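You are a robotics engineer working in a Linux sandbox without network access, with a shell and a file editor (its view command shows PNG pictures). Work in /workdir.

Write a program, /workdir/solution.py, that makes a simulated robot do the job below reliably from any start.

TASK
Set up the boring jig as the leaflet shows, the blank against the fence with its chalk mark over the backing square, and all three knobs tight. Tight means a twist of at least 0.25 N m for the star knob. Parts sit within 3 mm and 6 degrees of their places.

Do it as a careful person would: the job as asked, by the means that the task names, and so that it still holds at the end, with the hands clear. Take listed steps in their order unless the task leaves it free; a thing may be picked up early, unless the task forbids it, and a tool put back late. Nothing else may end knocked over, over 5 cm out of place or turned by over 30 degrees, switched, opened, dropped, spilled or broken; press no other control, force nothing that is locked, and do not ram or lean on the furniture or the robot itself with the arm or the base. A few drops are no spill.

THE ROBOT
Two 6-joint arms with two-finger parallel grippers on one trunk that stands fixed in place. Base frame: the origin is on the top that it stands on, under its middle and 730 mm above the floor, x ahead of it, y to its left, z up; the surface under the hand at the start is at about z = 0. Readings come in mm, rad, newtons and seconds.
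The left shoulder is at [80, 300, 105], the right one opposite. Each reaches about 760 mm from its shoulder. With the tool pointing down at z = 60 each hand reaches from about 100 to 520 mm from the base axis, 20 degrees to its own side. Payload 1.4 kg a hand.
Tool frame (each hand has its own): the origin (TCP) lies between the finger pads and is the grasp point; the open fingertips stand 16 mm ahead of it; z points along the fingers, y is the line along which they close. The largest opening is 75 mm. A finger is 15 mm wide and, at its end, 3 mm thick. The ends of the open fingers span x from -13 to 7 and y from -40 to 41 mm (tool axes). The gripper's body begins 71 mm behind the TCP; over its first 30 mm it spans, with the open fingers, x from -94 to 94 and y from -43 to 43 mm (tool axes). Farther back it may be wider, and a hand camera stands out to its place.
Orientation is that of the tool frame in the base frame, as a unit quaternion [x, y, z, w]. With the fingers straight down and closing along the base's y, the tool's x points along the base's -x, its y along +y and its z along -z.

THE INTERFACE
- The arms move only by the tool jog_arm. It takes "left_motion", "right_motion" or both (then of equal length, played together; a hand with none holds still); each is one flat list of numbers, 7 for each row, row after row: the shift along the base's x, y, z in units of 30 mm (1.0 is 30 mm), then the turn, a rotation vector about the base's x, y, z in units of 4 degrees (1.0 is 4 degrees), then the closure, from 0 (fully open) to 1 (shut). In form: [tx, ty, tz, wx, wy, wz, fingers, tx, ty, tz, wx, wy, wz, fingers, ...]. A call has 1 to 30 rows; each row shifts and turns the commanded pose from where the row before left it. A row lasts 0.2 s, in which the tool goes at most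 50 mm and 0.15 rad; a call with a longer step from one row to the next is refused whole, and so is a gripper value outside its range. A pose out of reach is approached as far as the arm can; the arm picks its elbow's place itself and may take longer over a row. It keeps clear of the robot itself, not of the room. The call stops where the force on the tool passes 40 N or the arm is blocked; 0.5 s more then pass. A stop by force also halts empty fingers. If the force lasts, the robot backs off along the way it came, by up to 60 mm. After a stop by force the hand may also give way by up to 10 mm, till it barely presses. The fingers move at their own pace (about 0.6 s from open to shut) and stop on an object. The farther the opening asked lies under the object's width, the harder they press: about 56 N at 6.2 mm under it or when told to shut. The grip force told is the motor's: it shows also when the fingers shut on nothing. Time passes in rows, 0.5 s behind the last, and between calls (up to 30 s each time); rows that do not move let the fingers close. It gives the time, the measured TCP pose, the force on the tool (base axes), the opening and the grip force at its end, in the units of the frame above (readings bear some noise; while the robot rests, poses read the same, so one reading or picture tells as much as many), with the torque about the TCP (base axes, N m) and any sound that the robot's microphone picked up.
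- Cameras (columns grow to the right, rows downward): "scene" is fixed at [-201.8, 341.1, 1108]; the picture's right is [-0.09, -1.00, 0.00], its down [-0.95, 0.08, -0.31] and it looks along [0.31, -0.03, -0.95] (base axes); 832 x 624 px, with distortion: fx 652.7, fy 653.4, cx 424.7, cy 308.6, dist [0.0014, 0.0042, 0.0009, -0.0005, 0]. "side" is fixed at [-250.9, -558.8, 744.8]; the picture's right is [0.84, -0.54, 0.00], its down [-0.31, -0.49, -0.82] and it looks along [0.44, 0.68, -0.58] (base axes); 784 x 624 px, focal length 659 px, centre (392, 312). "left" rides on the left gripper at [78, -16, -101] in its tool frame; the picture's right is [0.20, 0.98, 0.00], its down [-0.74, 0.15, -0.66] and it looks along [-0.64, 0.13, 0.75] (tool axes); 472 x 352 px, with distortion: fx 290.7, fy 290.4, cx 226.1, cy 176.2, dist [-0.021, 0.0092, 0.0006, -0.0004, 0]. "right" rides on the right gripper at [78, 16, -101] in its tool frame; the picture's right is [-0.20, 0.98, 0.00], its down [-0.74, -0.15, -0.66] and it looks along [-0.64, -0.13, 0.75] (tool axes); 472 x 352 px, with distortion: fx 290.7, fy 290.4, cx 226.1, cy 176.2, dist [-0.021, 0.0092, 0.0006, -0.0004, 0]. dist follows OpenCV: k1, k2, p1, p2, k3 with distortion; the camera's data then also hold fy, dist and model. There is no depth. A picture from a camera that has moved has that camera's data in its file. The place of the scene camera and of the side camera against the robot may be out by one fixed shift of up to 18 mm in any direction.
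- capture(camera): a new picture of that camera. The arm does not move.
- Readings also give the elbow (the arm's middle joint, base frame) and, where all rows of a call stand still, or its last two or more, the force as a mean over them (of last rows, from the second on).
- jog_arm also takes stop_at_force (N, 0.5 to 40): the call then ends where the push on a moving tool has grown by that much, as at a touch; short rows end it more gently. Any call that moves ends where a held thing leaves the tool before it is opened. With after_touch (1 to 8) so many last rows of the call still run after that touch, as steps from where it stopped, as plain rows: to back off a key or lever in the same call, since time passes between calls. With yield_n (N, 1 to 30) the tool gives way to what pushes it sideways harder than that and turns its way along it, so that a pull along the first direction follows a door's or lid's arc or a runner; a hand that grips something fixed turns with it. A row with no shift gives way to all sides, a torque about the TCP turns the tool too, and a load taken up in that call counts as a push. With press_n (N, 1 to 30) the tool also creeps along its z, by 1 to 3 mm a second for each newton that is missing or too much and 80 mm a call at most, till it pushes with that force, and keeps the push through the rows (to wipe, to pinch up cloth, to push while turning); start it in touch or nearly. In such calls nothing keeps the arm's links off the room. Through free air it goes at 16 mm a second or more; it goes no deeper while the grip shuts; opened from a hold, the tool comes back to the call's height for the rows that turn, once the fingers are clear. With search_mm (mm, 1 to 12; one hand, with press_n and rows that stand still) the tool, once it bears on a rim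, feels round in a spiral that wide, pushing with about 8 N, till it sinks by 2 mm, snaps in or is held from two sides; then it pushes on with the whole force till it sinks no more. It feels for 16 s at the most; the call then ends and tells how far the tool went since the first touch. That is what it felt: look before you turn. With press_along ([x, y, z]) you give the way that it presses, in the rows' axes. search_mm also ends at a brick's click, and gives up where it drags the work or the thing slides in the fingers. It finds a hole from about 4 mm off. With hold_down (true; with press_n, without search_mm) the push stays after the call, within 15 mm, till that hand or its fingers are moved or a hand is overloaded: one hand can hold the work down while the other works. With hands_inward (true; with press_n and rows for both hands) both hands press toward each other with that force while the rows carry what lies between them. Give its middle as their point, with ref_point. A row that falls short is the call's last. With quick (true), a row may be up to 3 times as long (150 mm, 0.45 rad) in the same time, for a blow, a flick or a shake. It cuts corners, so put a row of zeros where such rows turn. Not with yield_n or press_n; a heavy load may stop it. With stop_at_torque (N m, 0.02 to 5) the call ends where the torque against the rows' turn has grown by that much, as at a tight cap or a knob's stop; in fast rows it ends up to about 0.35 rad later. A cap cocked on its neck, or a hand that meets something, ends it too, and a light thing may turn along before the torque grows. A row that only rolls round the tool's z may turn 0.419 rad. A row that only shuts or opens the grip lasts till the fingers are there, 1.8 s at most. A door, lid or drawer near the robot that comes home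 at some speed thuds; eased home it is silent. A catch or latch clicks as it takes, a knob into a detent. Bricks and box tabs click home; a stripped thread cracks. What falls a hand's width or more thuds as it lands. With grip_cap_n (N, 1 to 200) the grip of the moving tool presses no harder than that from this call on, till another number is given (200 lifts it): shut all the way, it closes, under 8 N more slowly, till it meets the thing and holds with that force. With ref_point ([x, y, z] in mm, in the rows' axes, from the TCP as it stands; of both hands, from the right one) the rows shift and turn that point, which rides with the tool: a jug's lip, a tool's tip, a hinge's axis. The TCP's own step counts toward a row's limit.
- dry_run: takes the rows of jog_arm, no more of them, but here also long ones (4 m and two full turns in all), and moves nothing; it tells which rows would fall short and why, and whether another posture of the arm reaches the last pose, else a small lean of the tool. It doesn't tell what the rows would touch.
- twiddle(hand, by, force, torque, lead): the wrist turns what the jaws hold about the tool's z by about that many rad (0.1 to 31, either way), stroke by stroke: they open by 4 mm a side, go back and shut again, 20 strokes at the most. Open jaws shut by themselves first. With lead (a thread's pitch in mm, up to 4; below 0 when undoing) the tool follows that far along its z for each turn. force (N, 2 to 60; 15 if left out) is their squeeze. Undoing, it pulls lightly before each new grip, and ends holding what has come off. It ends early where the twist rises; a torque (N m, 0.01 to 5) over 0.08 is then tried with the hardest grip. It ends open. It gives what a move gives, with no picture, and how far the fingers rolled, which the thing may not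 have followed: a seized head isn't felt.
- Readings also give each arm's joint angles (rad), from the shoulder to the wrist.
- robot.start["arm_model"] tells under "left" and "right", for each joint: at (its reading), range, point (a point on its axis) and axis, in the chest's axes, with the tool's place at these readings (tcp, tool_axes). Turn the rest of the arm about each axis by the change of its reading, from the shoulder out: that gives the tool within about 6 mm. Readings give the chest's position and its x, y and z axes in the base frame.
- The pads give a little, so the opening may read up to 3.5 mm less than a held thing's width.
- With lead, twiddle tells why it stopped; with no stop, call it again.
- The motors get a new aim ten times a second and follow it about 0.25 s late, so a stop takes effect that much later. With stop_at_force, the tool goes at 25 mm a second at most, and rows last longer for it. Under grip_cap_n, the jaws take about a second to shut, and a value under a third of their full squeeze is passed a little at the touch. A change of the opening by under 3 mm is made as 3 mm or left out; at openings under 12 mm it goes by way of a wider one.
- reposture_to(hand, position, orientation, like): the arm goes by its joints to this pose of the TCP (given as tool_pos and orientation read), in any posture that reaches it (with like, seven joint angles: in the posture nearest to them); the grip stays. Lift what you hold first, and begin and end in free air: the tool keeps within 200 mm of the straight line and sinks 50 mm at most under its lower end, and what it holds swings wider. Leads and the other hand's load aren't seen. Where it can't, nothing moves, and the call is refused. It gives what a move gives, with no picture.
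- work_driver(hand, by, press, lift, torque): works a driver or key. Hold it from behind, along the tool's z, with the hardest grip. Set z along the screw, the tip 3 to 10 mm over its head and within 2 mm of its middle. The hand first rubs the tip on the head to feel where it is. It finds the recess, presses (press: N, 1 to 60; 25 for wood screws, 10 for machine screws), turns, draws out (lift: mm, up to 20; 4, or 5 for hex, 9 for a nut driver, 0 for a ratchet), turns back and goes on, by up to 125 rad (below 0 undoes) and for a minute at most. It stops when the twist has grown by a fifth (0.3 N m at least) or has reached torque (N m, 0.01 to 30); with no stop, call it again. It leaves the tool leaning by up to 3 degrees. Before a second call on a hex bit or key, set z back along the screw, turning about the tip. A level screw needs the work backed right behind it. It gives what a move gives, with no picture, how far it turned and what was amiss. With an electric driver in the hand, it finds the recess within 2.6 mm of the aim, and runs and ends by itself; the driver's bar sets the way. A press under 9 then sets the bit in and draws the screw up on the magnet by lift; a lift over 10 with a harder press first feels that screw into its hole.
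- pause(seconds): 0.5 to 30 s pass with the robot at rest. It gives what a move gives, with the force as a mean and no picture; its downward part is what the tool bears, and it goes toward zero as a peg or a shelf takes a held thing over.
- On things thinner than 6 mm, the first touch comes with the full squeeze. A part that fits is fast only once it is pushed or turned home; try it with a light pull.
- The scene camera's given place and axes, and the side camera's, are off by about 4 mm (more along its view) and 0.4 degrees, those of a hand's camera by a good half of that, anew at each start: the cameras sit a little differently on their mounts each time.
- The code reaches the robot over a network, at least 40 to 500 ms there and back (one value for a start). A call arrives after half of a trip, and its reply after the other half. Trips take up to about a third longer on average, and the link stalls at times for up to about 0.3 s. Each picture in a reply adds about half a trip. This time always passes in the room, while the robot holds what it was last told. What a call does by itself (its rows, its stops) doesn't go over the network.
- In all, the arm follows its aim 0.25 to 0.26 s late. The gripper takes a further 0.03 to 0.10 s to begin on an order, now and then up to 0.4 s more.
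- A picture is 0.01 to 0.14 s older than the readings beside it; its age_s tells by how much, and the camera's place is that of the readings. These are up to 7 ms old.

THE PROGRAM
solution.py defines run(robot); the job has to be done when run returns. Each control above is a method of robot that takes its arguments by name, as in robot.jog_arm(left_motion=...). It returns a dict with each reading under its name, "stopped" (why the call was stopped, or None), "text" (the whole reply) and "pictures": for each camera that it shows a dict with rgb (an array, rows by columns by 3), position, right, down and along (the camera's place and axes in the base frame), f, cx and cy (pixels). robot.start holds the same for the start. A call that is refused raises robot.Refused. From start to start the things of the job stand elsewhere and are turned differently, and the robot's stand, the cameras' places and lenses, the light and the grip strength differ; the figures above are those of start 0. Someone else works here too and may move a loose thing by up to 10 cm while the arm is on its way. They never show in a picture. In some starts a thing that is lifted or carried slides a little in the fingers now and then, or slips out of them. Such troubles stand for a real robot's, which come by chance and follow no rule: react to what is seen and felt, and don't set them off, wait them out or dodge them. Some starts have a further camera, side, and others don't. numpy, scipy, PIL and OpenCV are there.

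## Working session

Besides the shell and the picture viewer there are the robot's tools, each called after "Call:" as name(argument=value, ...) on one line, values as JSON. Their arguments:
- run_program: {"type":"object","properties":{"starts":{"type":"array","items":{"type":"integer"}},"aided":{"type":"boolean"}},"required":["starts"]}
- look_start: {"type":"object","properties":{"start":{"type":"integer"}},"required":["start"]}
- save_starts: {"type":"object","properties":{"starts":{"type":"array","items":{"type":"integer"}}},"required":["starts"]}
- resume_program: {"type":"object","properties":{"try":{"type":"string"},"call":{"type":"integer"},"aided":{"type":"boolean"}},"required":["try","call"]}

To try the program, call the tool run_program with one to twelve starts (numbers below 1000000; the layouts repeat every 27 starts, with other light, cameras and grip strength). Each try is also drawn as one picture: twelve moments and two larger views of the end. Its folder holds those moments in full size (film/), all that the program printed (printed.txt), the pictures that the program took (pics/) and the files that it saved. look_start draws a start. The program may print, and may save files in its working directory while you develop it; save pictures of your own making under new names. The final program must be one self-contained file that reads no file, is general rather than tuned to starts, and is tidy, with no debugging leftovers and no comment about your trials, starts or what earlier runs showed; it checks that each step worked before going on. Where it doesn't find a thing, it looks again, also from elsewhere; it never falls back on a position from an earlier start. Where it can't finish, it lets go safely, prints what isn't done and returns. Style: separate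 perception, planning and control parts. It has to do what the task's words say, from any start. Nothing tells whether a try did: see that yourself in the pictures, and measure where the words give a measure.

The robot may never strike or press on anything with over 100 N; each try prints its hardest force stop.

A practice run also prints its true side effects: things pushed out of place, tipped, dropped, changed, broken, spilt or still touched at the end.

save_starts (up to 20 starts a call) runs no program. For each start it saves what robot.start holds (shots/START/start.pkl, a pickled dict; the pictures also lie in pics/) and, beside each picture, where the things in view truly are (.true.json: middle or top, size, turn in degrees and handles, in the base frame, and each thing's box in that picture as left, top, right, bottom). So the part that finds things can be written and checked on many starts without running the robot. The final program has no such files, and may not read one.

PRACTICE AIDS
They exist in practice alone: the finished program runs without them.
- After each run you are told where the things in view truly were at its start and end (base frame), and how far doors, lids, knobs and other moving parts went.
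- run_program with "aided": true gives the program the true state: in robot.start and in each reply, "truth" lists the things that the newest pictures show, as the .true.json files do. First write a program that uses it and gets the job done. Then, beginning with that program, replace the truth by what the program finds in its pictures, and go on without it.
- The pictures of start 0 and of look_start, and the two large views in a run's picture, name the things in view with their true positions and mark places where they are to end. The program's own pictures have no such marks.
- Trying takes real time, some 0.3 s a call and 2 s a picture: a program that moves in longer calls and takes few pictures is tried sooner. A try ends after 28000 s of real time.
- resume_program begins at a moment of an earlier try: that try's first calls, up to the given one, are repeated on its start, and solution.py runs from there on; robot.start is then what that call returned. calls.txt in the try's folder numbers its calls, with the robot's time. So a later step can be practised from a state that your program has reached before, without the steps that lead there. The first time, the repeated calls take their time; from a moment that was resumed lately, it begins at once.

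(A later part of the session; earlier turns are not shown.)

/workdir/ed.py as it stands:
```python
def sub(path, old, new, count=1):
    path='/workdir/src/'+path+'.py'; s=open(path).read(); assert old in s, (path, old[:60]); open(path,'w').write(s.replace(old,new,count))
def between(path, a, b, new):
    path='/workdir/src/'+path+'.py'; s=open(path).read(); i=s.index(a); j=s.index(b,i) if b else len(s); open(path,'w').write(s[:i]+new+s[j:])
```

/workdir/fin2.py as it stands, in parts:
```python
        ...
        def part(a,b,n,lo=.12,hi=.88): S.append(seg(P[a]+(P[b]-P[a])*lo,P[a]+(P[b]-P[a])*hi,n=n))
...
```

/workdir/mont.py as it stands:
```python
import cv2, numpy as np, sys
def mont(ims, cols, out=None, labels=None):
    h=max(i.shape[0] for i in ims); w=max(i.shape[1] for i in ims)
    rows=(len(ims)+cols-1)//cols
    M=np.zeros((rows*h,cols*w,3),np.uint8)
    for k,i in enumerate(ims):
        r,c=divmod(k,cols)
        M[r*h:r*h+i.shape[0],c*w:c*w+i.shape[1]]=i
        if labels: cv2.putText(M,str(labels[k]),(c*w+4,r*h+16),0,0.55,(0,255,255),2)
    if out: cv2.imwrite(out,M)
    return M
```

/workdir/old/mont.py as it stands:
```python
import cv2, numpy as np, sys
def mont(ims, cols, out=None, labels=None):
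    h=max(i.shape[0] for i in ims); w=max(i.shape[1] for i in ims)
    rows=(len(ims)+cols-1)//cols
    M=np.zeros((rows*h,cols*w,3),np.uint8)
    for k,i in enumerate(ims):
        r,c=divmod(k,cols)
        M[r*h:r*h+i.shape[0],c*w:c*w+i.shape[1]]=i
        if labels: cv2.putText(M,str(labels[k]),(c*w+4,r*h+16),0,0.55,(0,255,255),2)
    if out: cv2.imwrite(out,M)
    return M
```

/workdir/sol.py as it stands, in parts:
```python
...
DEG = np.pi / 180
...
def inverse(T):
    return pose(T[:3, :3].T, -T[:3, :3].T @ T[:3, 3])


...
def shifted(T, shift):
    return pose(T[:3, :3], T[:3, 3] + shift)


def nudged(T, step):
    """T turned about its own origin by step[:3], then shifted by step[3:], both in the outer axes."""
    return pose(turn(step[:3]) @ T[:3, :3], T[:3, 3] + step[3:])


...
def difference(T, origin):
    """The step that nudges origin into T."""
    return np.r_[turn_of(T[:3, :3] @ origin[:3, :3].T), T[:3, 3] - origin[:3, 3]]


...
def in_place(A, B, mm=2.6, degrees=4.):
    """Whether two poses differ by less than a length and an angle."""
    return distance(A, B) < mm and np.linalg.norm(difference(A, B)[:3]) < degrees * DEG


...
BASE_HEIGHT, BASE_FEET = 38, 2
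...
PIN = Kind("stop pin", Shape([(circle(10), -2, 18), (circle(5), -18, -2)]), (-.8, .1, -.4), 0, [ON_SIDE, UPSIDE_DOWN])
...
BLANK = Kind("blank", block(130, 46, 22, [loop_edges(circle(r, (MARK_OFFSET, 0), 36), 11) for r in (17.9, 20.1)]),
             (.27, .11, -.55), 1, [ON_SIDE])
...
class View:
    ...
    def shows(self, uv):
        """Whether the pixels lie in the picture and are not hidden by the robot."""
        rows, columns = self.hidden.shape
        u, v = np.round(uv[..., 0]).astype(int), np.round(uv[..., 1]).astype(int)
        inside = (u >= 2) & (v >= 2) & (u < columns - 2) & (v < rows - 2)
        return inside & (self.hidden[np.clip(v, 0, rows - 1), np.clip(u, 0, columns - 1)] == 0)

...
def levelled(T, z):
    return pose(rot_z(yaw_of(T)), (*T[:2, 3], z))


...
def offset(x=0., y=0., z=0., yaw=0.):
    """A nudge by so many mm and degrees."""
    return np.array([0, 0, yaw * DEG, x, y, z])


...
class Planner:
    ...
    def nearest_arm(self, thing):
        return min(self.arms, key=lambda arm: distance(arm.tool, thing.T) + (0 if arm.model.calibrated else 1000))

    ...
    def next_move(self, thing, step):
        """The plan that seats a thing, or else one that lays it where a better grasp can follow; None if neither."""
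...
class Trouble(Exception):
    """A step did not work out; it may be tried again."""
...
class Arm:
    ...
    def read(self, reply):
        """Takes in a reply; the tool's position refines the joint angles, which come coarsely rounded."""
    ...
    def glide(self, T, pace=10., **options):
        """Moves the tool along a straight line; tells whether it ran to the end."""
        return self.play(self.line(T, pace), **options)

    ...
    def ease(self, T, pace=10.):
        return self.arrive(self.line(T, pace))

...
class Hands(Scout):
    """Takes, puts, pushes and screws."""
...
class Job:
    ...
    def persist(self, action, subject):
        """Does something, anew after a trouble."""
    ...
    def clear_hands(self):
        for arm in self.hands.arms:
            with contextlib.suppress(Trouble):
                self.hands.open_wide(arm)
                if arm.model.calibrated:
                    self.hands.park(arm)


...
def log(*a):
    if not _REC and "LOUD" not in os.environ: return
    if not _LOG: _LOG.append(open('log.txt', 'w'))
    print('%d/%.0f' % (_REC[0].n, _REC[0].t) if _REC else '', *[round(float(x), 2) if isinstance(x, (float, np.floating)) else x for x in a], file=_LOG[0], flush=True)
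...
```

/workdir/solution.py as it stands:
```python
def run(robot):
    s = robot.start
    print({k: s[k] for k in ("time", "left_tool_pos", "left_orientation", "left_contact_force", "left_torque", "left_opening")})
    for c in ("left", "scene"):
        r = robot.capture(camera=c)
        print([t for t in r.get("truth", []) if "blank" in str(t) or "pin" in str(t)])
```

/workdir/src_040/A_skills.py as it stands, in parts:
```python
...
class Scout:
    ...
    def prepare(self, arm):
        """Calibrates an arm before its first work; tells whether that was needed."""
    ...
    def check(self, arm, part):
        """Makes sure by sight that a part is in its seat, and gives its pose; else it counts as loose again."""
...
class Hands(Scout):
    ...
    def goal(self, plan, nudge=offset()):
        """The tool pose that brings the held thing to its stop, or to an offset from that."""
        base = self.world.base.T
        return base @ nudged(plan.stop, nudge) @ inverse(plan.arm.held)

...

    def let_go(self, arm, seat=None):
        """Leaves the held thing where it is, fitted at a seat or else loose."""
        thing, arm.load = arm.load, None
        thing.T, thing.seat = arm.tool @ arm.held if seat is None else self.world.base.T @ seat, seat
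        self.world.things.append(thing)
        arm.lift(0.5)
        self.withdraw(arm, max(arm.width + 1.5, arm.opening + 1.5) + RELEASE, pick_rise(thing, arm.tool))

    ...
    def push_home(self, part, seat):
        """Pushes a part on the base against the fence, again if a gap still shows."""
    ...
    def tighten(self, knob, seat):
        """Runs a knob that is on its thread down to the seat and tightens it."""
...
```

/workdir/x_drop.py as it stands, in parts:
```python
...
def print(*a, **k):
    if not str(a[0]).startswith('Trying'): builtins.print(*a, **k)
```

```bash
cd /workdir; cp final_037.py solution.py; grep -n "onward" -B1 -A3 src/A_skills.py | sed -n 8,40p | cut -c1-200; sed -n '/def seen_at/,/^$/p' src/7_eyes.py | cut -c1-170; grep -n "^def in_place" -A5 solution.py; grep -n "^def offset" -A4 solution.py; grep -n "^def levelled" -A4 solution.py; sed -n '/STEP blank/,/STEP clamp bar/p' runs/039_start295/log.txt | grep -v "travel\|dry" | tail -22 | cut -c1-150
```

```text
335:        for last in step.onward:
336-            arm.glide(self.goal(plan, last), 2.5)
337:            log('    onward', difference(arm.tool, self.goal(plan, last))[3:], arm.force)  #DEV
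338-        if kind is PIN:  # pushed outward, the pins leave the blank the most room
339-            arm.ease(self.goal(plan, offset(x=2.5 * np.sign(plan.stop[0, 3]), z=self.above_touch(plan) + plan.depth)))
340-        end = nudged(plan.stop, last)
    def seen_at(self, view, part):
        """A fit of a part at or near its seat, with no support if it is not there; None if the view cannot tell."""
        kind, others = part.kind, self.blockers(part)
        seated = fit_shape([view], kind.shape, part.T, belief((.3, .3, 2), (1, 1, .4)), others)
        if seated.count < 30:
            return None
        starts = [shifted(part.T, shift) for shift in ((0, 0, 0), (0, 0, 6), *raised(circle(5, sides=6), 2))]
        free = max((fit_shape([view], kind.shape, T, belief((4, 4, 10), (5, 5, 3)), others) for T in starts),
                   key=lambda fit: fit.support * min(1, fit.count / seated.count))
        free.T = nearest_alike(kind, free.T, part.T)
        log('  seen', kind.name, seated.support, seated.count, difference(seated.T, part.T)[3:], 'free', free.support, difference(free.T, part.T)[3:], np.degrees(differen
        if free.support > max(seated.support + 0.22, 0.55) and free.T[2, 3] > part.T[2, 3] - 2:
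            return free
        return Fit(nearest_alike(kind, seated.T, part.T), seated.support if seated.support > 0.3 else 0.)
90:def in_place(A, B, mm=2.6, degrees=4.):
91-    """Whether two poses differ by less than a length and an angle."""
92-    return distance(A, B) < mm and np.linalg.norm(difference(A, B)[:3]) < degrees * DEG
93-
94-
95-def unit(vector):
1365:def offset(x=0., y=0., z=0., yaw=0.):
1366-    """A nudge by so many mm and degrees."""
1367-    return np.array([0, 0, yaw * DEG, x, y, z])
1368-
1369-
1005:def levelled(T, z):
1006-    return pose(rot_z(yaw_of(T)), (*T[:2, 3], z))
1007-
1008-
1009-def resting(kind, leeway=30):
438/957   base 0.72 0.82 225 [ 0.46  1.18  0.64 -0.15  0.01 -0.48]
438/957   in hand 0.6 322 [ 0.15 -0.2   0.89] [0.02 0.79 0.28]
439/960     settle [-0.05 -0.7  -0.47] [-0.14 -0.3  -0.18  0.18  0.06  0.1 ]
440/960   base 0.71 0.8 227 [ 0.52  0.23 -0.39 -0.12  0.06 -0.37]
441/964     settle [ 0.28 -0.57 -0.59] [-0.12 -0.35 -0.11  0.07  0.02  0.15]
442/966     settle [ 0.39 -0.17  0.41] [-0.08 -0.29 -0.13  0.06  0.04  0.13]
443/968     peck (0, 0, 0) [-0.08 -0.53 -6.35] [ 0.2  0.  -0.3]
444/970     lower [ 0.32 -0.35  5.35] [ 0.7 -1.5  0.4]
445/973     lower [0.57 0.01 0.68] [ 2.1 -3.   3.1]
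446/975     lower [0.27 0.22 0.75] [ 1.2 -1.1  3.2]
447/976     onward [-2.06  3.3   0.58] [-2.7  0.6 -0.8]
448/978     onward [-5.79  2.34  0.95] [-2.3 -0.3 -0.3]
449/979     onward [-10.33   0.72   0.97] [-3.3 -1.9  0.9]
450/981     onward [-5.82 -0.45  3.1 ] [-5.5  3.2  0.6]
458/995   base 0.55 0.66 402 [-0.91 -0.46  0.19  0.01 -0.03 -0.53]
460/1000     settle [-0.48 -0.31  0.12] [-0.14 -0.07 -0.21  0.08  0.02 -0.2 ]
461/1002     creep [-0.94  0.17 -0.82] [-0.6 -0.3  0.7]
462/1005     pushed 1.8 [-3.7  0.5 -0.7]
466/1009   base 0.63 0.7 476 [-0.16  0.56 -0.18  0.08  0.09 -0.58]
466/1009   seen blank 0.66 261 [-0.34 -0.7   0.21] free 0.77 [-0.25 -2.06  2.21] [-0.75 -0.12 -0.19]
466/1009   gap 0.33
466/1009 STEP clamp bar
```

```bash
cd /workdir; for f in runs/03[0189]_*/log.txt; do sed -n '/STEP blank/,/STEP clamp bar/p' $f | grep onward | tail -4 | awk -F'[][]' -v n=${f:5:12} '{split($2,a," "); s=s sprintf("(%5.1f %4.1f) ",a[1],a[2])} END{if(s) print n,s}'; done | sort -t'(' -k5,5n | awk 'NR<=14 || NR%3==0'
```

```text
030_start200 ( -2.3  2.8) ( -5.0  2.4) (-10.1  0.6) ( -7.2  0.2) 
039_start295 ( -2.1  3.3) ( -5.8  2.3) (-10.3  0.7) ( -5.8 -0.5) 
030_start212 ( -0.6  1.3) ( -2.4  0.3) ( -4.2 -0.4) ( -4.3 -0.4) 
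031_start225 ( -0.9  1.2) ( -2.0 -0.1) ( -3.1 -0.7) ( -3.5  0.2) 
039_start281 ( -1.6  2.5) ( -4.1  0.7) ( -4.6 -0.6) ( -3.5 -0.0) 
031_start228 ( -1.5  2.5) ( -5.0  1.0) ( -3.6 -0.4) ( -2.9 -0.6) 
038_start280 ( -1.3  0.7) ( -1.9 -0.4) ( -2.8 -1.7) ( -2.6 -1.9) 
039_start291 ( -0.7  2.1) ( -2.5  0.3) ( -2.4 -0.0) ( -2.2  0.2) 
039_start292 ( -1.1  2.8) ( -1.6 -0.0) ( -1.9  0.1) ( -2.1  0.3) 
030_start210 ( -1.5  3.9) ( -3.7  1.3) ( -2.5  0.3) ( -2.0  0.9) 
030_start214 ( -0.4  2.1) ( -2.8  0.3) ( -2.5 -1.1) ( -2.0 -1.2) 
031_start226 ( -0.6  1.0) ( -1.7 -0.4) ( -1.9 -1.8) ( -1.8 -1.9) 
030_start202 ( -0.4 -0.0) ( -1.9 -1.0) ( -1.9 -0.6) ( -1.7 -0.8) 
031_start220 ( -0.5  2.4) ( -3.7  1.0) ( -1.8  0.2) ( -1.7  0.1) 
031_start233 ( -0.9  1.0) ( -1.8  0.7) ( -1.9  1.2) ( -1.7  1.4) 
039_start270 ( -1.9  3.0) ( -3.0  0.8) ( -2.0 -0.7) ( -0.9 -1.0) 
031_start224 ( -0.4  0.3) ( -2.0  1.0) ( -1.3  0.1) ( -0.8  0.4) 
039_start283 ( -0.2  0.3) ( -1.5 -0.8) ( -0.8 -0.5) ( -0.7 -0.7) 
038_start276 ( -0.5  2.2) ( -2.7 -0.3) ( -0.9 -0.5) ( -0.5 -0.4) 
031_start230 (  0.8  1.1) ( -2.6 -1.0) ( -0.2 -0.2) ( -0.2 -0.2) 
039_start290 ( -0.8  1.5) ( -1.2 -0.7) ( -0.3 -0.4) (  0.2 -0.9) 
038_start277 ( -0.3  0.1) ( -0.6  0.3) ( -1.3  0.0) (  0.5  0.6) 
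```

```bash
cd /workdir; for s in 294 298; do ls runs/040_start$s/pics/*.png | sed 's/.*\///; s/.png//; s/_right/R/; s/_left/L/' | tail -42 | tr '\n' ' '; echo; done; grep -c peck runs/039*/log.txt | cut -d/ -f2,3 | cut -c10- | tr '\n' ' '; echo; for f in runs/03[0189]_*/log.txt; do sed -n '/STEP heel/,/STEP blank/p' $f | grep -c peck; done | sort -n | uniq -c | tr '\n' ';'
```

```text
461L 469L 475L 494L 496L 498L 509L 514L 530L 536L 563L 569L 589L 594L 623L 631L 634L 641L 646L 655L 657L 659L 669L 671L 686L 697L 699L 706L 715L 723L 727L 734L 739L 749L 752L 754L 764L 772L 774L 782L 787L 800L 
383L 387R 396R 401R 413R 416R 419R 426R 431R 444R 446R 451R 461R 466R 485R 490R 521R 526R 551R 556R 588R 597R 600R 608R 613R 623R 625R 627R 637R 639R 653R 662R 664R 666R 673R 679R 688R 690L 692L 701L 706L 721R 
270/log.txt:12 275/log.txt:15 281/log.txt:12 283/log.txt:26 286/log.txt:18 287/log.txt:26 288/log.txt:23 289/log.txt:16 290/log.txt:25 291/log.txt:18 292/log.txt:13 295/log.txt:14 
      1 0;     21 1;      5 2;      1 3;      2 4;      2 5;      1 6;      3 7;      1 12;      1 17;      1 27;
```

```bash
cd /workdir; python3 - <<'E'
import glob,cv2
from mont import mont
fs=[glob.glob('runs/040_start294/pics/%d_*.png'%k)[0] for k in (498,509,514,594,634,646)]+[glob.glob('runs/040_start298/pics/%d_*.png'%k)[0] for k in (451,461,466,556,600,613)]
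mont([cv2.resize(cv2.imread(f)[:264,60:412],(352,264)) for f in fs],4,'v/a.png',[f.split('/')[1][-3:]+' '+f.split('/')[-1][:-4] for f in fs])
E
for f in runs/03[0189]_*/log.txt; do n=$(sed -n '/STEP heel/,/STEP blank/p' $f | grep -c peck); [ $n -gt 10 ] && echo $f $n; done
```

```text
runs/030_start207/log.txt 27
runs/031_start224/log.txt 17
runs/039_start288/log.txt 12
```

View /workdir/v/a.png

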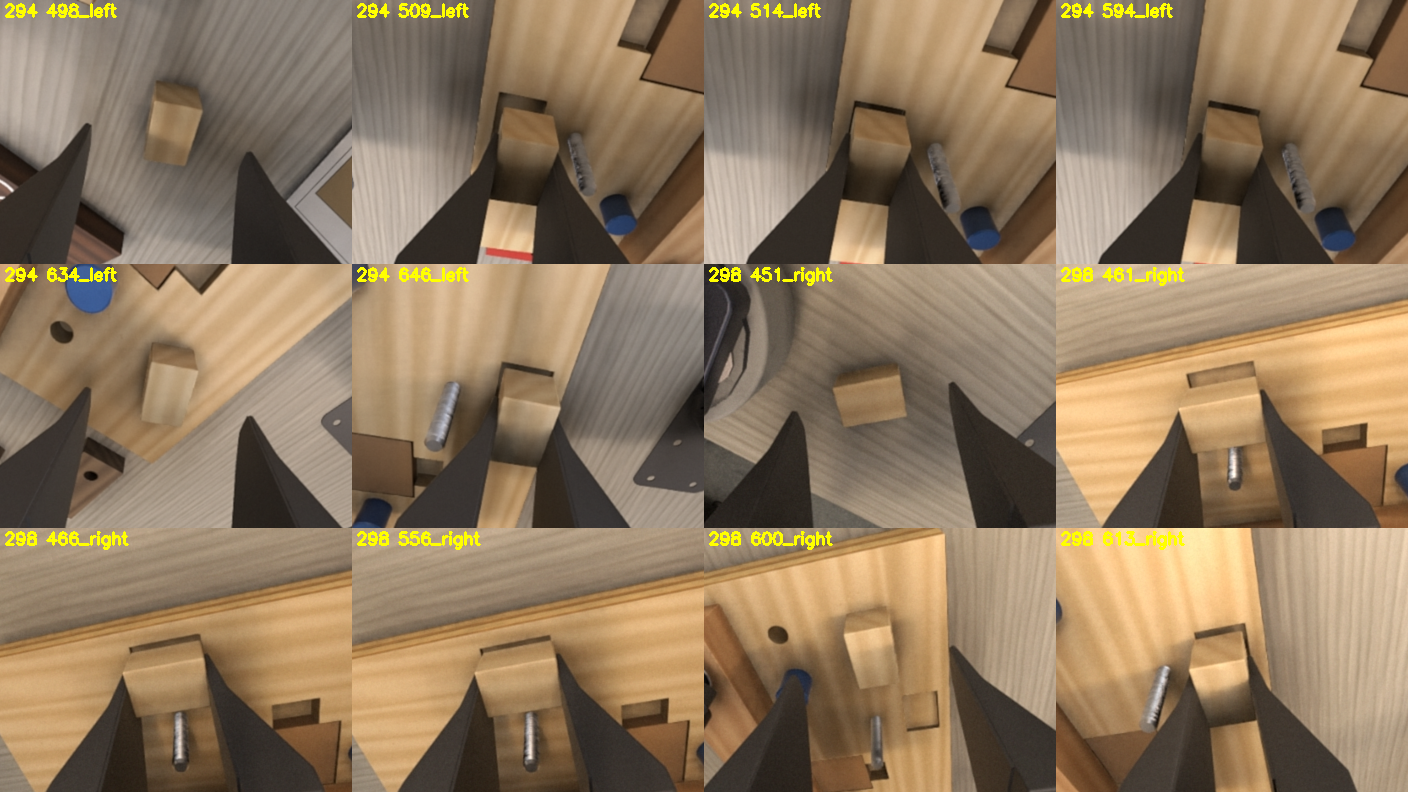

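```bash
cd /workdir; for r in 039_start288 031_start224; do sed -n '/STEP heel/,/STEP blank/p' runs/$r/log.txt | grep "peck\|gauge\|in hand\|slid\|lower\|TROUBLE\|plan\|gripped\|seen\|touch" | cut -d' ' -f2- | sed 's/  */ /g' | cut -c1-90 | head -30; echo; done
```

```text
 plan left 0 0.27 51 True 4.0 [ 35. -69. 9.]
 gripped 35.2 36 58.6
 in hand 0.68 70 [-0.75 -0.27 0.61] [-0.07 -1.51 0.14]
 or slid 0.75 70 [-1.04 -0.14 0.99] [-0.11 -1.77 0.25]
 gauge [ 0.71 -0.11 0.05] [-1.6 1.6 4.2]
 peck (0, 0, 0) [ 0.07 -0.42 -0.52] [0.6 1.9 5.1]
 peck (0, 0, 0) [ 0.17 -1.42 -0.21] [1.1 0.2 5.2]
 peck (0.9, 0, 0) [ 1.51 -1.6 -0.14] [-0.2 0.7 5.9]
 peck (-0.9, 0, 0) [ 0.76 -1.14 -0.49] [-1.1 0.6 3.9]
 in hand 0.75 84 [-0.1 0.07 0.16] [-0. -0.1 0.1]
 gauge [ 0.77 -1.62 -0.47] [0.1 0.9 3.6]
 peck (0, 0, 0) [ 0.56 -0.77 -0.2 ] [-0.1 1.2 3.4]
 peck (0, 0.9, 0) [ 1. -1.17 -0.26] [ 0.3 -0.3 4.3]
 peck (0, -0.9, 0) [ 0.78 -0.7 -0.21] [1.5 0.3 4.1]
 peck (0, 0, 1) [ 0.41 -1.4 -0.3 ] [0.6 0.6 3.6]
 peck (0, 0, -1) [ 0.68 -1.75 -0.27] [ 1.1 -1. 5.8]
 peck (1.7, 0, 0) [ 0.64 -0.95 -0.14] [ 0. -0.1 5.2]
 peck (-1.7, 0, 0) [ 0.28 -0.69 0.06] [0. 0.1 4.9]
 in hand 0.72 85 [-0.1 -0.07 0.12] [ 0.04 0.04 -0.02]
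 gauge [-0.24 -0.45 0.24] [-1.2 1.5 1.8]
 peck (0, 0, 0) [ 0.55 -1.07 -4.22] [ 1.6 -1.1 2.1]
 seen heel block 0.67 126 [ 0.39 -0.06 -0.4 ] free 0.73 [ 0.89 -0.06 -0.98] [-0.6 -0.73 -0

 plan right 0 0.06 51 True 4.0 [ 35. -69. 9.]
 gripped 35.0 36 54.6
 in hand 0.6 71 [-0.33 -0.46 0.05] [-0.06 1.29 0.16]
 gauge [ 0.86 0.02 -0.66] [ 0. -1.2 4.3]
 peck (0, 0, 0) [ 0.88 0.5 -0.03] [ 0.6 -0.8 4.8]
 peck (0, 0, 0) [ 0.58 1.41 -0.04] [0.8 1.9 4.9]
 peck (0.9, 0, 0) [0.61 1.43 0.24] [0. 0.2 4.7]
 peck (-0.9, 0, 0) [0.38 0.37 0.02] [-0.6 -0.8 4.8]
 in hand 0.59 81 [-0.06 0.2 -0.02] [-0.05 0.13 0.15]
 gauge [-0.32 1.07 0.13] [-1.6 -1.3 4. ]
 peck (0, 0, 0) [-0.71 0.29 0.02] [-1.2 -1.1 4.3]
 peck (0, 0.9, 0) [0.16 0.37 0.13] [ 0.9 -1.6 5.4]
 peck (0, -0.9, 0) [0.06 1.26 0.04] [ 0.1 -0.3 4.6]
 peck (0, 0, 1) [-0.02 1.11 0.23] [0.2 0.4 4.6]
 peck (0, 0, -1) [-0.15 0.19 0.44] [-0.6 0.1 4. ]
 peck (1.7, 0, 0) [0.06 0.69 0.34] [0.7 0. 3.4]
 peck (-1.7, 0, 0) [-0.04 0.23 0.68] [ 0. -0.7 4.1]
 in hand 0.66 82 [0.03 0.29 0.23] [-0.04 0.44 -0.01]
 gauge [ 0.14 0.56 -0.75] [-0.3 -0.5 2.3]
 peck (0, 0, 0) [ 0.1 0.81 -0.19] [-0.8 -1.3 3.1]
 peck (1, 1, 0) [-0.18 1.04 -0.11] [-0.4 -1.2 3. ]
 peck (-1, -1, 0) [-0.21 -0.03 -0.01] [-0.9 -0.1 4.8]
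 peck (1, -1, 0) [-0.46 -0.22 -0.04] [-0.3 -0.5 3.4]
 peck (-1, 1, 0) [-0.04 0.64 -0.25] [ 2.1 -1. 3.7]
 in hand 0.61 82 [-0.18 -0.12 0.22] [ 0.01 0.02 -0.06]
 gauge [-0.42 0.98 -0.63] [-0.4 -0.4 2.6]
 peck (0, 0, 0) [-0.17 -0.36 -3.55] [-0.4 -0.9 0.9]
 seen heel block 0.78 119 [ 0.08 -0.04 -0.35] free 0.75 [-0.17 0.14 -0.2 ] [0.97 0.68 0.32
```

```bash
cd /workdir; sed -n '333,343p' src/A_skills.py; sed -n '/    def push_home/,/    def tighten/p' src/A_skills.py; grep -n "push_home" src/*.py; cat x33.py | head -40
```

```text
            return self.let_go(arm, pose(rot_z(yaw), plan.stop[:3, 3]))
        last = offset()
        for last in step.onward:
            arm.glide(self.goal(plan, last), 2.5)
            log('    onward', difference(arm.tool, self.goal(plan, last))[3:], arm.force)  #DEV
        if kind is PIN:  # pushed outward, the pins leave the blank the most room
            arm.ease(self.goal(plan, offset(x=2.5 * np.sign(plan.stop[0, 3]), z=self.above_touch(plan) + plan.depth)))
        end = nudged(plan.stop, last)
        self.let_go(arm, shifted(end, UP * (step.seat - end)[2, 3]))

    def free_hand(self, plan):
    def push_home(self, part, seat):
        """Pushes a part on the base against the fence, again if a gap still shows."""
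        for _ in range(3):
            shift = self.world.base.T[:3, 1] * max((seat - part.seat)[1, 3], 1)
            while True:
                push = self.planner.push(part, shift, asides=(0, 10, 20))
                if push is None:
                    raise Trouble(f"the fingers have no room to push the {part.kind.name}")
                if not self.prepare(push.arm):
                    break
            self.push(part, push, home=True)
            part.seat, part.T = seat, self.world.base.T @ seat
            seen = self.check(push.arm, part)
            gap = (seat - inverse(self.world.base.T) @ seen)[1, 3]
            log('  gap', gap)  #DEV
            if gap < 1.5:
                return
            part.seat = shifted(seat, (0, -gap, 0))
            part.T = self.world.base.T @ part.seat

    def tighten(self, knob, seat):
src/A_skills.py:397:    def push_home(self, part, seat):
src/B_job.py:141:            self.hands.push_home(part, step.seat)
def experiment(job, d):
    h, w = job.hands, job.world
    w.upset = {KIND}; _REC[0].n = CALL
    for a in h.arms:
        if a.load: w.things.append(a.load); a.load = None
        a.read(h.robot.start); a.asked_opening = 75 if a.opening > 70 else a.opening; a.trim = np.zeros(6); a.rest()
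    for t in w.things:
        if t.seat is None and t.kind in (KNOB, PIN, WASHER, HEEL) and FORGET_ON_BASE and w.floors(t.T[:3, 3])[0] > 30: w.forget(t)
    th = w.loose(KIND)[0]; th.T = pose(rot_z(AT[3] * DEG), AT[:3]); th.astray = True; th.attempts = 1
    step = job.steps[job.done]; log('STEP', step.name)
    job.persist(job.fit, step); print('done', step.name); job.clear_hands()
FORGET_ON_BASE = False
```

```bash
cd /workdir; python3 - <<'E'
from ed import sub, between
sub('A_skills', '''        last = offset()
        for last in step.onward:
            arm.glide(self.goal(plan, last), 2.5)
            log('    onward', difference(arm.tool, self.goal(plan, last))[3:], arm.force)  #DEV
        if kind is PIN:''', '''        if kind is PIN:''')
sub('A_skills', '''        end = nudged(plan.stop, last)
        self.let_go(arm, shifted''', '''        end = self.swing_in(plan) if step.onward else plan.stop
        self.let_go(arm, shifted''')
sub('A_skills', '''    def let_go(self, arm, seat=None):''', '''    def swing_in(self, plan):
        """Leads the held thing on from its stop, anew and shifted lengthwise if a corner catches; gives where it ends."""
        arm, end = plan.arm, nudged(plan.stop, plan.step.onward[-1])
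        for along in (1.5, 4.5, -2, 7):
            for way in plan.step.onward:
                arm.ease(self.goal(plan, way + offset(x=along)), 2.5)
                log('    onward', along, difference(nudged(plan.stop, way), inverse(self.world.base.T) @ arm.tool @ arm.held)[2:] * (57.3, 1, 1, 1), arm.force, arm.torque[2])  #DEV
            lag = difference(end, inverse(self.world.base.T) @ arm.tool @ arm.held)
            if lag[4] < 6 and abs(lag[2]) < 3 * DEG:
                return end
            arm.ease(self.goal(plan), 2.5)
        raise Trouble(f"the {plan.step.kind.name} catches on its way in")

    def let_go(self, arm, seat=None):''')
s=open('src/A_skills.py').read()
a=s.index('    def push_home('); b=s.index('    def tighten(')
s=s[:a]+'''    def push_home(self, arm, part, seat):
        """Pushes a part on the base against the fence from where it is seen to lie, again if a gap still shows."""
        for pushes in range(4):
            seen = levelled(inverse(self.world.base.T) @ self.check(arm, part), seat[2, 3])
            gap = (seat - seen)[1, 3]
            log('  gap', gap, difference(seen, part.seat)[2:] * (57.3, 1, 1, 1))  #DEV
            if gap < 1.5 and pushes or pushes == 3:
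                return
            part.seat, part.T = seen, self.world.base.T @ seen
            while True:
                push = self.planner.push(part, self.world.base.T[:3, 1] * max(gap, 1), asides=(0, 10, 20))
                if push is None:
                    raise Trouble(f"the fingers have no room to push the {part.kind.name}")
                arm = push.arm
                if not self.prepare(arm):
                    break
            self.push(part, push, home=True)
            part.seat, part.T = seat, self.world.base.T @ seat

'''+s[b:]
open('src/A_skills.py','w').write(s)
sub('B_job','self.hands.push_home(part, step.seat)','self.hands.push_home(arm, part, step.seat)')
E
sed -n '/    def check(self, arm, part)/,/return part.T/p' src/A_skills.py | grep -v DEV | sed -n 3,7p; grep -n "STEP blank" runs/039_start295/log.txt; ls runs/039_start295/state_*; grep -n "checkpoint" src/*.py | cut -c1-140; cat build.py | tail -25
```

```text
        doubts = []
        for view in itertools.islice(itertools.chain([self.eyes.hand_view(arm)], self.views_of(part.T[:3, 3], part)), 3):
            seen = self.eyes.seen_at(view, part) if self.eyes.track_base(view) else None
            if seen and seen.support and in_place(seen.T, part.T, 4.5, 5):
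                return seen.T
351:427/927 STEP blank
runs/039_start295/state_0023.pkl
runs/039_start295/state_0034.pkl
runs/039_start295/state_0058.pkl
runs/039_start295/state_0068.pkl
runs/039_start295/state_0085.pkl
runs/039_start295/state_0095.pkl
runs/039_start295/state_0108.pkl
runs/039_start295/state_0119.pkl
runs/039_start295/state_0133.pkl
runs/039_start295/state_0143.pkl
runs/039_start295/state_0216.pkl
runs/039_start295/state_0231.pkl
runs/039_start295/state_0302.pkl
runs/039_start295/state_0322.pkl
runs/039_start295/state_0339.pkl
runs/039_start295/state_0378.pkl
runs/039_start295/state_0396.pkl
runs/039_start295/state_0413.pkl
runs/039_start295/state_0427.pkl
runs/039_start295/state_0437.pkl
runs/039_start295/state_0466.pkl
runs/039_start295/state_0479.pkl
runs/039_start295/state_0494.pkl
runs/039_start295/state_0505.pkl
src/A_skills.py:222:            checkpoint(self, plan=plan)  #DEV
src/B_job.py:164:            checkpoint(self.hands, done=self.done)  #DEV
import glob,sys,re,base64,zlib
final='final' in sys.argv
parts=[f for f in sorted(glob.glob('/workdir/src/*.py'))]
text='\n\n'.join(open(f).read().rstrip('\n')+'\n' for f in parts)
dev=text+'\n\n'+open('/workdir/dev_tail.py').read()
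open('/workdir/sol.py','w').write(dev)
extra=[a for a in sys.argv[1:] if a.endswith('.py')]
if final: out=''.join(l.replace('#FINAL ','') for l in text.splitlines(True) if not l.rstrip().endswith('#DEV'))
else:
    out=dev+''.join('\n\n'+open(f).read() for f in extra)
    for a in sys.argv[1:]:
        if a.endswith('.pkl'): out+='\nSTATE=%r\n'%base64.b64encode(zlib.compress(open(a,'rb').read()))
        elif '=' in a: out+='\n'+a+'\n'
compile(out,'solution.py','exec')
if 'offline' not in sys.argv: open('/workdir/solution.py','w').write(out)
print(len(out.splitlines()),'lines')
```

```bash
cd /workdir; cat > x34.py <<'E'
def experiment(job, d):
    h = job.hands
    inner = Hands.swing_in
    def wrong(self, plan):
        arm = plan.arm
        arm.held = inverse(arm.tool) @ shifted(arm.tool @ arm.held, self.world.base.T[:3, 0] * ERR)
        Hands.swing_in = inner
        return inner(self, plan)
    Hands.swing_in = wrong
    step = job.steps[job.done]; log('STEP', step.name)
    job.persist(job.fit, step); print('done', step.name); job.clear_hands()
E
python3 build.py x34.py runs/039_start295/state_0427.pkl ERR=5
```

```text
2973 lines
```

Call:
resume_program(try="039_start295", call=427)

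```text
start 295: the program ran to its end; ended at 1037 s after 47 calls; force stops 0; side effects: none; picture: runs/042_start295/film.png
truly, at the start (base frame, mm): backing square middle [97.0, 35.0, 6.0], turned 11.0 degrees; beech fence middle [447.0, 199.0, 15.0], turned 97.0 degrees; washer middle [350.0, 488.0, 25.0], turned -88.0 degrees; stop pin middle [128.0, 196.0, 18.0], turned 179.0 degrees; washer middle [300.0, 487.0, 25.0], turned -88.0 degrees; stop pin middle [133.0, 367.0, 18.0], turned 75.0 degrees; opener blank middle [196.0, -97.0, 11.0], turned 14.0 degrees; heel block middle [464.0, 5.0, 13.0], turned 158.0 degrees; clamp bar middle [389.0, -18.0, 7.0], turned -167.0 degrees; star knob middle [369.0, 549.0, 12.0], turned -139.0 degrees; star knob middle [494.0, 448.0, 12.0], turned -162.0 degrees; star knob middle [352.0, 424.0, 27.0], turned -88.0 degrees; cross screwdriver middle [338.0, -275.0, 15.0], turned 0.0 degrees; cast opener middle [258.0, -365.0, 17.0], turned 0.0 degrees; cross screw middle [463.0, -448.0, 24.0], turned -90.0 degrees; screw block middle [463.0, -470.0, 11.0], turned -90.0 degrees
truly, at the end (base frame, mm): backing square middle [288.0, 231.0, 32.0], turned 90.0 degrees; beech fence middle [332.0, 201.0, 53.0], turned 90.0 degrees; washer middle [331.0, 85.0, 69.0], turned -148.0 degrees; stop pin middle [289.0, 271.0, 40.0], turned 124.0 degrees; washer middle [332.0, 315.0, 69.0], turned -118.0 degrees; stop pin middle [288.0, 120.0, 40.0], turned -30.0 degrees; opener blank middle [289.0, 196.0, 49.0], turned -90.0 degrees; heel block middle [209.0, 166.0, 47.0], turned 90.0 degrees; clamp bar middle [389.0, -18.0, 7.0], turned -167.0 degrees; star knob middle [369.0, 549.0, 12.0], turned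 -139.0 degrees; star knob middle [331.0, 85.0, 83.0], turned -10.0 degrees; star knob middle [333.0, 315.0, 83.0], turned 107.0 degrees; stop holder middle [208.0, 435.0, 10.0], turned -90.0 degrees; cast opener middle [258.0, -365.0, 17.0], turned 0.0 degrees; knob board middle [359.0, 457.0, 14.0], turned -88.0 degrees; oak backboard middle [318.0, -600.0, 41.0], turned -90.0 degrees
done blank
```

```bash
cd /workdir; grep "onward\|gap\|seen\|TROUBLE\|pushed" runs/042_start295/log.txt | sed 's/  */ /g' | cut -c1-120
```

```text
446/976 onward 1.5 [-0.19 -1.1 1.44 0.14] [-1.2 -0.5 -0.2] 0.02
447/978 onward 1.5 [-0.91 -0.93 6.37 -0.98] [-2.2 1.1 1.1] 0.12
448/982 onward 1.5 [-5.84 -2.95 10.1 -1.33] [-2.7 -2.7 2. ] 0.79
449/984 onward 1.5 [-5.63 -3.08 9.93 -3.97] [-2. -3.6 4.4] 0.73
451/990 onward 4.5 [-0.06 -2.91 2.04 0.04] [ 0.2 -0.4 0.2] 0.02
452/992 onward 4.5 [-0.24 -4.98 2.72 -0.37] [-1.3 -0.6 -0.5] 0.06
453/995 onward 4.5 [ 0.02 -4.55 0.82 -0.08] [-0.7 -0.7 -1.4] 0.03
454/997 onward 4.5 [ 0.07 -5.13 0.79 -2.22] [0.7 0.5 2.1] -0.01
460/1002 seen blank 0.61 440 [ 1. -0.1 0.26] free 0.67 [1.03 0.33 0.38] [ 1.04 -0.08 0.44]
460/1002 gap 12.12 [ 0.15 0.84 -0.12 0. ]
468/1025 pushed 1.39 [-1.8 0. -0.1]
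469/1027 pushed 2.66 [-0.7 -0.9 -0.1]
473/1031 seen blank 0.78 209 [0.63 0.23 0.06] free 0.78 [0.68 0.1 0.25] [ 0.06 -0.24 -0.07]
473/1031 gap -0.92 [ 0.1 -0.32 0.92 0. ]
```

```bash
cd /workdir; python3 build.py x34.py runs/039_start295/state_0427.pkl ERR=-4
```

```text
2973 lines
```

Call:
resume_program(try="039_start295", call=427)

```text
start 295: the program ran to its end; ended at 1022 s after 40 calls; force stops 0; side effects: none; picture: runs/043_start295/film.png
truly, at the start (base frame, mm): backing square middle [97.0, 35.0, 6.0], turned 11.0 degrees; beech fence middle [447.0, 199.0, 15.0], turned 97.0 degrees; washer middle [350.0, 488.0, 25.0], turned -88.0 degrees; stop pin middle [128.0, 196.0, 18.0], turned 179.0 degrees; washer middle [300.0, 487.0, 25.0], turned -88.0 degrees; stop pin middle [133.0, 367.0, 18.0], turned 75.0 degrees; opener blank middle [196.0, -97.0, 11.0], turned 14.0 degrees; heel block middle [464.0, 5.0, 13.0], turned 158.0 degrees; clamp bar middle [389.0, -18.0, 7.0], turned -167.0 degrees; star knob middle [369.0, 549.0, 12.0], turned -139.0 degrees; star knob middle [494.0, 448.0, 12.0], turned -162.0 degrees; star knob middle [352.0, 424.0, 27.0], turned -88.0 degrees; cross screwdriver middle [338.0, -275.0, 15.0], turned 0.0 degrees; cast opener middle [258.0, -365.0, 17.0], turned 0.0 degrees; cross screw middle [463.0, -448.0, 24.0], turned -90.0 degrees; screw block middle [463.0, -470.0, 11.0], turned -90.0 degrees
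truly, at the end (base frame, mm): backing square middle [288.0, 231.0, 32.0], turned 90.0 degrees; beech fence middle [332.0, 201.0, 53.0], turned 90.0 degrees; stop pin middle [289.0, 271.0, 40.0], turned 103.0 degrees; stop pin middle [288.0, 119.0, 40.0], turned -35.0 degrees; opener blank middle [288.0, 194.0, 49.0], turned -91.0 degrees; heel block middle [209.0, 166.0, 47.0], turned 90.0 degrees; clamp bar middle [389.0, -18.0, 7.0], turned -167.0 degrees; star knob middle [369.0, 549.0, 12.0], turned -139.0 degrees; star knob middle [331.0, 85.0, 83.0], turned -10.0 degrees; star knob middle [333.0, 315.0, 83.0], turned 107.0 degrees; stop holder middle [208.0, 435.0, 10.0], turned -90.0 degrees; cast opener middle [258.0, -365.0, 17.0], turned 0.0 degrees; knob board middle [359.0, 457.0, 14.0], turned -88.0 degrees; oak backboard middle [318.0, -600.0, 41.0], turned -90.0 degrees; cross screwdriver middle [338.0, -275.0, 15.0], turned 0.0 degrees; cross screw middle [463.0, -448.0, 24.0], turned -90.0 degrees
done blank
```

```bash
cd /workdir; grep "onward\|gap\|seen\|TROUBLE\|pushed" runs/043_start295/log.txt | sed 's/  */ /g' | cut -c1-120; python3 build.py x34.py runs/039_start295/state_0427.pkl ERR=6; sed -i 's/if lag\[4\] < 6 and abs(lag\[2\]) < 3 \* DEG:/if True:/' solution.py; grep -c "if True:" solution.py
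```

```text
446/977 onward 1.5 [ 0.12 3.28 3.06 -0.35] [1. 0.1 0. ] -0.02
447/980 onward 1.5 [-0.17 0.72 3.14 0.12] [-0.5 0.6 -1. ] 0.02
448/982 onward 1.5 [-0.01 0.99 1.38 0.13] [-1.6 0.9 -0.2] 0.0
449/985 onward 1.5 [ 0.15 0.35 1.71 -1.72] [ 2.2 -0.9 4.4] -0.07
455/990 seen blank 0.47 443 [-1.31 -0.42 -0.02] free 0.53 [-1.54 0.95 4.2 ] [2.95 1.88 0.27]
455/990 gap 14.37 [ 0.21 1.06 -2.37 0. ]
462/1012 pushed 1.8 [-2.1 -0.1 -0.2]
466/1016 seen blank 0.68 251 [-0.48 -1.78 0.21] free 0.75 [-0.49 -2.7 1.57] [-0.64 0.04 -0.35]
466/1016 gap 0.64 [-0.39 2.12 -0.64 0. ]
2973 lines
1
```

Call:
resume_program(try="039_start295", call=427)

```text
start 295: the program ran to its end; ended at 1112 s after 63 calls; force stops 0; side effects: none; picture: runs/044_start295/film.png
truly, at the start (base frame, mm): backing square middle [97.0, 35.0, 6.0], turned 11.0 degrees; beech fence middle [447.0, 199.0, 15.0], turned 97.0 degrees; washer middle [350.0, 488.0, 25.0], turned -88.0 degrees; stop pin middle [128.0, 196.0, 18.0], turned 179.0 degrees; washer middle [300.0, 487.0, 25.0], turned -88.0 degrees; stop pin middle [133.0, 367.0, 18.0], turned 75.0 degrees; opener blank middle [196.0, -97.0, 11.0], turned 14.0 degrees; heel block middle [464.0, 5.0, 13.0], turned 158.0 degrees; clamp bar middle [389.0, -18.0, 7.0], turned -167.0 degrees; star knob middle [369.0, 549.0, 12.0], turned -139.0 degrees; star knob middle [494.0, 448.0, 12.0], turned -162.0 degrees; star knob middle [352.0, 424.0, 27.0], turned -88.0 degrees; cross screwdriver middle [338.0, -275.0, 15.0], turned 0.0 degrees; cast opener middle [258.0, -365.0, 17.0], turned 0.0 degrees; cross screw middle [463.0, -448.0, 24.0], turned -90.0 degrees; screw block middle [463.0, -470.0, 11.0], turned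 -90.0 degrees
truly, at the end (base frame, mm): backing square middle [289.0, 231.0, 32.0], turned 90.0 degrees; beech fence middle [332.0, 201.0, 53.0], turned 90.0 degrees; washer middle [331.0, 85.0, 69.0], turned -148.0 degrees; stop pin middle [289.0, 271.0, 40.0], turned 102.0 degrees; stop pin middle [288.0, 120.0, 40.0], turned -30.0 degrees; opener blank middle [265.0, 197.0, 49.0], turned -80.0 degrees; heel block middle [209.0, 166.0, 47.0], turned 90.0 degrees; clamp bar middle [389.0, -18.0, 7.0], turned -167.0 degrees; star knob middle [369.0, 549.0, 12.0], turned -139.0 degrees; star knob middle [331.0, 85.0, 83.0], turned -10.0 degrees; jig base middle [279.0, 200.0, 41.0], turned -90.0 degrees; cast opener middle [258.0, -365.0, 17.0], turned 0.0 degrees; oak backboard middle [318.0, -600.0, 41.0], turned -90.0 degrees; stop holder middle [208.0, 435.0, 10.0], turned -90.0 degrees; knob board middle [359.0, 457.0, 14.0], turned -88.0 degrees; cross screwdriver middle [338.0, -275.0, 15.0], turned 0.0 degrees
Trying again: the blank is not in its seat.
Trying again: the blank is not in its seat.
Trying again: the blank is not in its seat.
Trying again: the blank is not in its seat.
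Trying again: the blank is not in its seat.
Trying again: the blank is not in its seat.
 = levelled(inverse(self.world.base.T) @ self.check(arm, part), seat[2, 3])
                                                 ~~~~~~~~~~^^^^^^^^^^^
  File "solution.py", line 2320, in check
    raise Trouble(f"the {part.kind.name} is not in its seat")
<run_path>.Trouble: the blank is not in its seat
```

```bash
cd /workdir; cp final_037.py solution.py; grep "onward\|gap\|seen\|TROUBLE\|pushed\|plan\|examine" runs/044_start295/log.txt | sed 's/  */ /g' | cut -c1-120
```

```text
429/932 examine blank [1.36 0.79 0.8 ] [ 0.55 0.76 -0.79 -0. 0.17 0.12]
429/932 plan left 0 2.57 61 True 20.5 [ 4.5 -10.9 12.5]
431/940 examine blank [0.89 0.52 0.73] [ 0.44 0.2 1.09 -0.04 0.26 -0.13]
448/979 onward 1.5 [-0.09 -0.75 1.48 -0.94] [ 1.4 -0.5 0.3] 0.04
449/982 onward 1.5 [-1.05 -0.69 6.38 -1.35] [-2.7 -1.5 1.6] 0.13
450/985 onward 1.5 [-5.79 -2.73 10.36 -1.78] [-1.8 -3.1 1.8] 0.76
451/988 onward 1.5 [-5.35 -3.58 10.59 -4.29] [-1.3 -2.8 4.4] 0.74
456/992 seen blank 0.13 529 [-0.02 0.76 -0.06] free 0.23 [2.87 3.48 0.83] [-0.81 -0.2 -0.56]
458/1000 seen blank 0.21 485 [-0.01 1.21 0.01] free 0.21 [-0.54 0.85 0.97] [1.46 0.55 0.96]
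460/1007 seen blank 0.11 337 [-0.26 -0.26 -0.03] free 0.26 [5.39 1.93 3.89] [ 3.51 -1.53 1.05]
460/1007 TROUBLE the blank is not in its seat 
461/1007 seen blank 0.12 341 [-0.12 -0.07 -0.02] free 0.22 [5.81 2.93 6.16] [ 3.74 -0.91 1.26]
463/1017 seen blank 0.19 485 [ 0.64 0.87 -0.02] free 0.21 [-1.88 3.71 3.87] [ 1.91 -2.38 1.58]
465/1024 seen blank 0.13 341 [-0.24 -0.63 -0.09] free 0.23 [5.08 2.16 6.01] [ 2.48 -0.26 1.03]
465/1024 TROUBLE the blank is not in its seat 
466/1024 seen blank 0.14 344 [ 0.22 -0.17 0.02] free 0.25 [6.16 2.41 5.83] [ 2.71 -3.25 1.18]
468/1034 seen blank 0.18 486 [0.64 0.84 0.02] free 0.2 [-1.46 3.87 3.46] [ 1.82 -2.58 1.68]
470/1042 seen blank 0.14 406 [-0.04 -0.13 -0.02] free 0.22 [5.44 3.19 7.07] [4.42 0.27 1.66]
470/1042 TROUBLE the blank is not in its seat 
471/1042 seen blank 0.11 339 [-0.07 -0.25 -0.06] free 0.2 [5.41 0.21 2.46] [0.5 1.14 0.76]
473/1052 seen blank 0.19 485 [-0.17 1.3 -0.04] free 0.21 [-1.6 3.86 2.19] [ 2.03 -1.7 1.79]
475/1060 seen blank 0.12 325 [-0.18 0.23 -0.08] free 0.21 [5.33 0.5 3.18] [1.77 0.39 1.16]
475/1060 TROUBLE the blank is not in its seat 
476/1060 seen blank 0.13 410 [ 0.32 -0.18 -0.01] free 0.16 [ 0.23 -1.11 -1. ] [1.05 1.06 0.91]
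478/1071 seen blank 0.15 484 [0.75 0.32 0.08] free 0.18 [ 1.38 0.47 -0.65] [ 1.28 -1.32 1.92]
480/1078 seen blank 0.13 416 [ 0.05 -0. -0.05] free 0.19 [5.62 1.68 5.72] [3.48 1.29 2.25]
480/1078 TROUBLE the blank is not in its seat 
481/1078 seen blank 0.15 346 [-0.23 -0.97 -0.04] free 0.21 [5.88 1.89 5.36] [4. 0.84 1.8 ]
483/1089 seen blank 0.19 485 [ 0.38 -0.13 0.09] free 0.22 [-1.31 4.61 2.84] [ 2.26 -2.02 1.97]
485/1095 seen blank 0.11 417 [-0.11 0.03 -0.06] free 0.2 [5.27 2.56 6.06] [3.7 3.52 1.86]
485/1095 TROUBLE the blank is not in its seat 
486/1095 seen blank 0.11 340 [-0.31 -0.06 -0.05] free 0.21 [5.24 0.54 2.7 ] [0.13 1.01 0.66]
488/1106 seen blank 0.19 484 [-0.28 -0.57 0.03] free 0.21 [-1.63 4.66 2.13] [ 2.33 -2.1 2.03]
490/1112 seen blank 0.13 342 [-0.13 -0.01 0.04] free 0.21 [5.45 1.2 4.95] [3.21 0.61 1.37]
490/1112 TROUBLE the blank is not in its seat 
 seen = levelled(inverse(self.world.base.T) @ self.check(arm, part), seat[2, 3])
```

```bash
cd /workdir; python3 - <<'E'
from ed import sub
sub('B_job', '''        if step.kind is BLANK and part and part.seat is None and in_place(part.T, self.world.base.T @ step.seat, 14, 8):
            part.seat = inverse(self.world.base.T) @ levelled(part.T, BASE_HEIGHT + step.seat[2, 3])
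''', '')
sub('B_job', '''            move = self.planner.next_move(thing, step) or''', '''            if step.kind is BLANK and in_place(thing.T, seat, 16, 5):  # it lies between the pins and only wants a push
                thing.seat = inverse(self.world.base.T) @ thing.T
                return self.planner.nearest_arm(thing)
            move = self.planner.next_move(thing, step) or''')
E
python3 build.py x34.py runs/039_start295/state_0427.pkl ERR=6; sed -i 's/if lag\[4\] < 6 and abs(lag\[2\]) < 3 \* DEG:/if True:/' solution.py; grep -c "if True:" solution.py
```

```text
2974 lines
1
```

Call:
resume_program(try="039_start295", call=427)

```text
start 295: the program ran to its end; ended at 1088 s after 72 calls; force stops 0; side effects: none; picture: runs/045_start295/film.png
truly, at the start (base frame, mm): backing square middle [97.0, 35.0, 6.0], turned 11.0 degrees; beech fence middle [447.0, 199.0, 15.0], turned 97.0 degrees; washer middle [350.0, 488.0, 25.0], turned -88.0 degrees; stop pin middle [128.0, 196.0, 18.0], turned 179.0 degrees; washer middle [300.0, 487.0, 25.0], turned -88.0 degrees; stop pin middle [133.0, 367.0, 18.0], turned 75.0 degrees; opener blank middle [196.0, -97.0, 11.0], turned 14.0 degrees; heel block middle [464.0, 5.0, 13.0], turned 158.0 degrees; clamp bar middle [389.0, -18.0, 7.0], turned -167.0 degrees; star knob middle [369.0, 549.0, 12.0], turned -139.0 degrees; star knob middle [494.0, 448.0, 12.0], turned -162.0 degrees; star knob middle [352.0, 424.0, 27.0], turned -88.0 degrees; cross screwdriver middle [338.0, -275.0, 15.0], turned 0.0 degrees; cast opener middle [258.0, -365.0, 17.0], turned 0.0 degrees; cross screw middle [463.0, -448.0, 24.0], turned -90.0 degrees; screw block middle [463.0, -470.0, 11.0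], turned -90.0 degrees
truly, at the end (base frame, mm): backing square middle [288.0, 231.0, 32.0], turned 90.0 degrees; beech fence middle [332.0, 201.0, 53.0], turned 90.0 degrees; stop pin middle [289.0, 271.0, 40.0], turned 101.0 degrees; stop pin middle [288.0, 119.0, 40.0], turned -32.0 degrees; opener blank middle [288.0, 195.0, 49.0], turned -91.0 degrees; heel block middle [209.0, 166.0, 47.0], turned 90.0 degrees; clamp bar middle [389.0, -18.0, 7.0], turned -167.0 degrees; star knob middle [369.0, 549.0, 12.0], turned -139.0 degrees; star knob middle [331.0, 85.0, 83.0], turned -10.0 degrees; star knob middle [333.0, 315.0, 83.0], turned 107.0 degrees; stop holder middle [208.0, 435.0, 10.0], turned -90.0 degrees; cast opener middle [258.0, -365.0, 17.0], turned 0.0 degrees; knob board middle [359.0, 457.0, 14.0], turned -88.0 degrees; oak backboard middle [318.0, -600.0, 41.0], turned -90.0 degrees; cross screwdriver middle [338.0, -275.0, 15.0], turned 0.0 degrees; cross screw middle [463.0, -448.0, 24.0], turned -90.0 degrees
Trying again: the blank is not in its seat.
done blank
```

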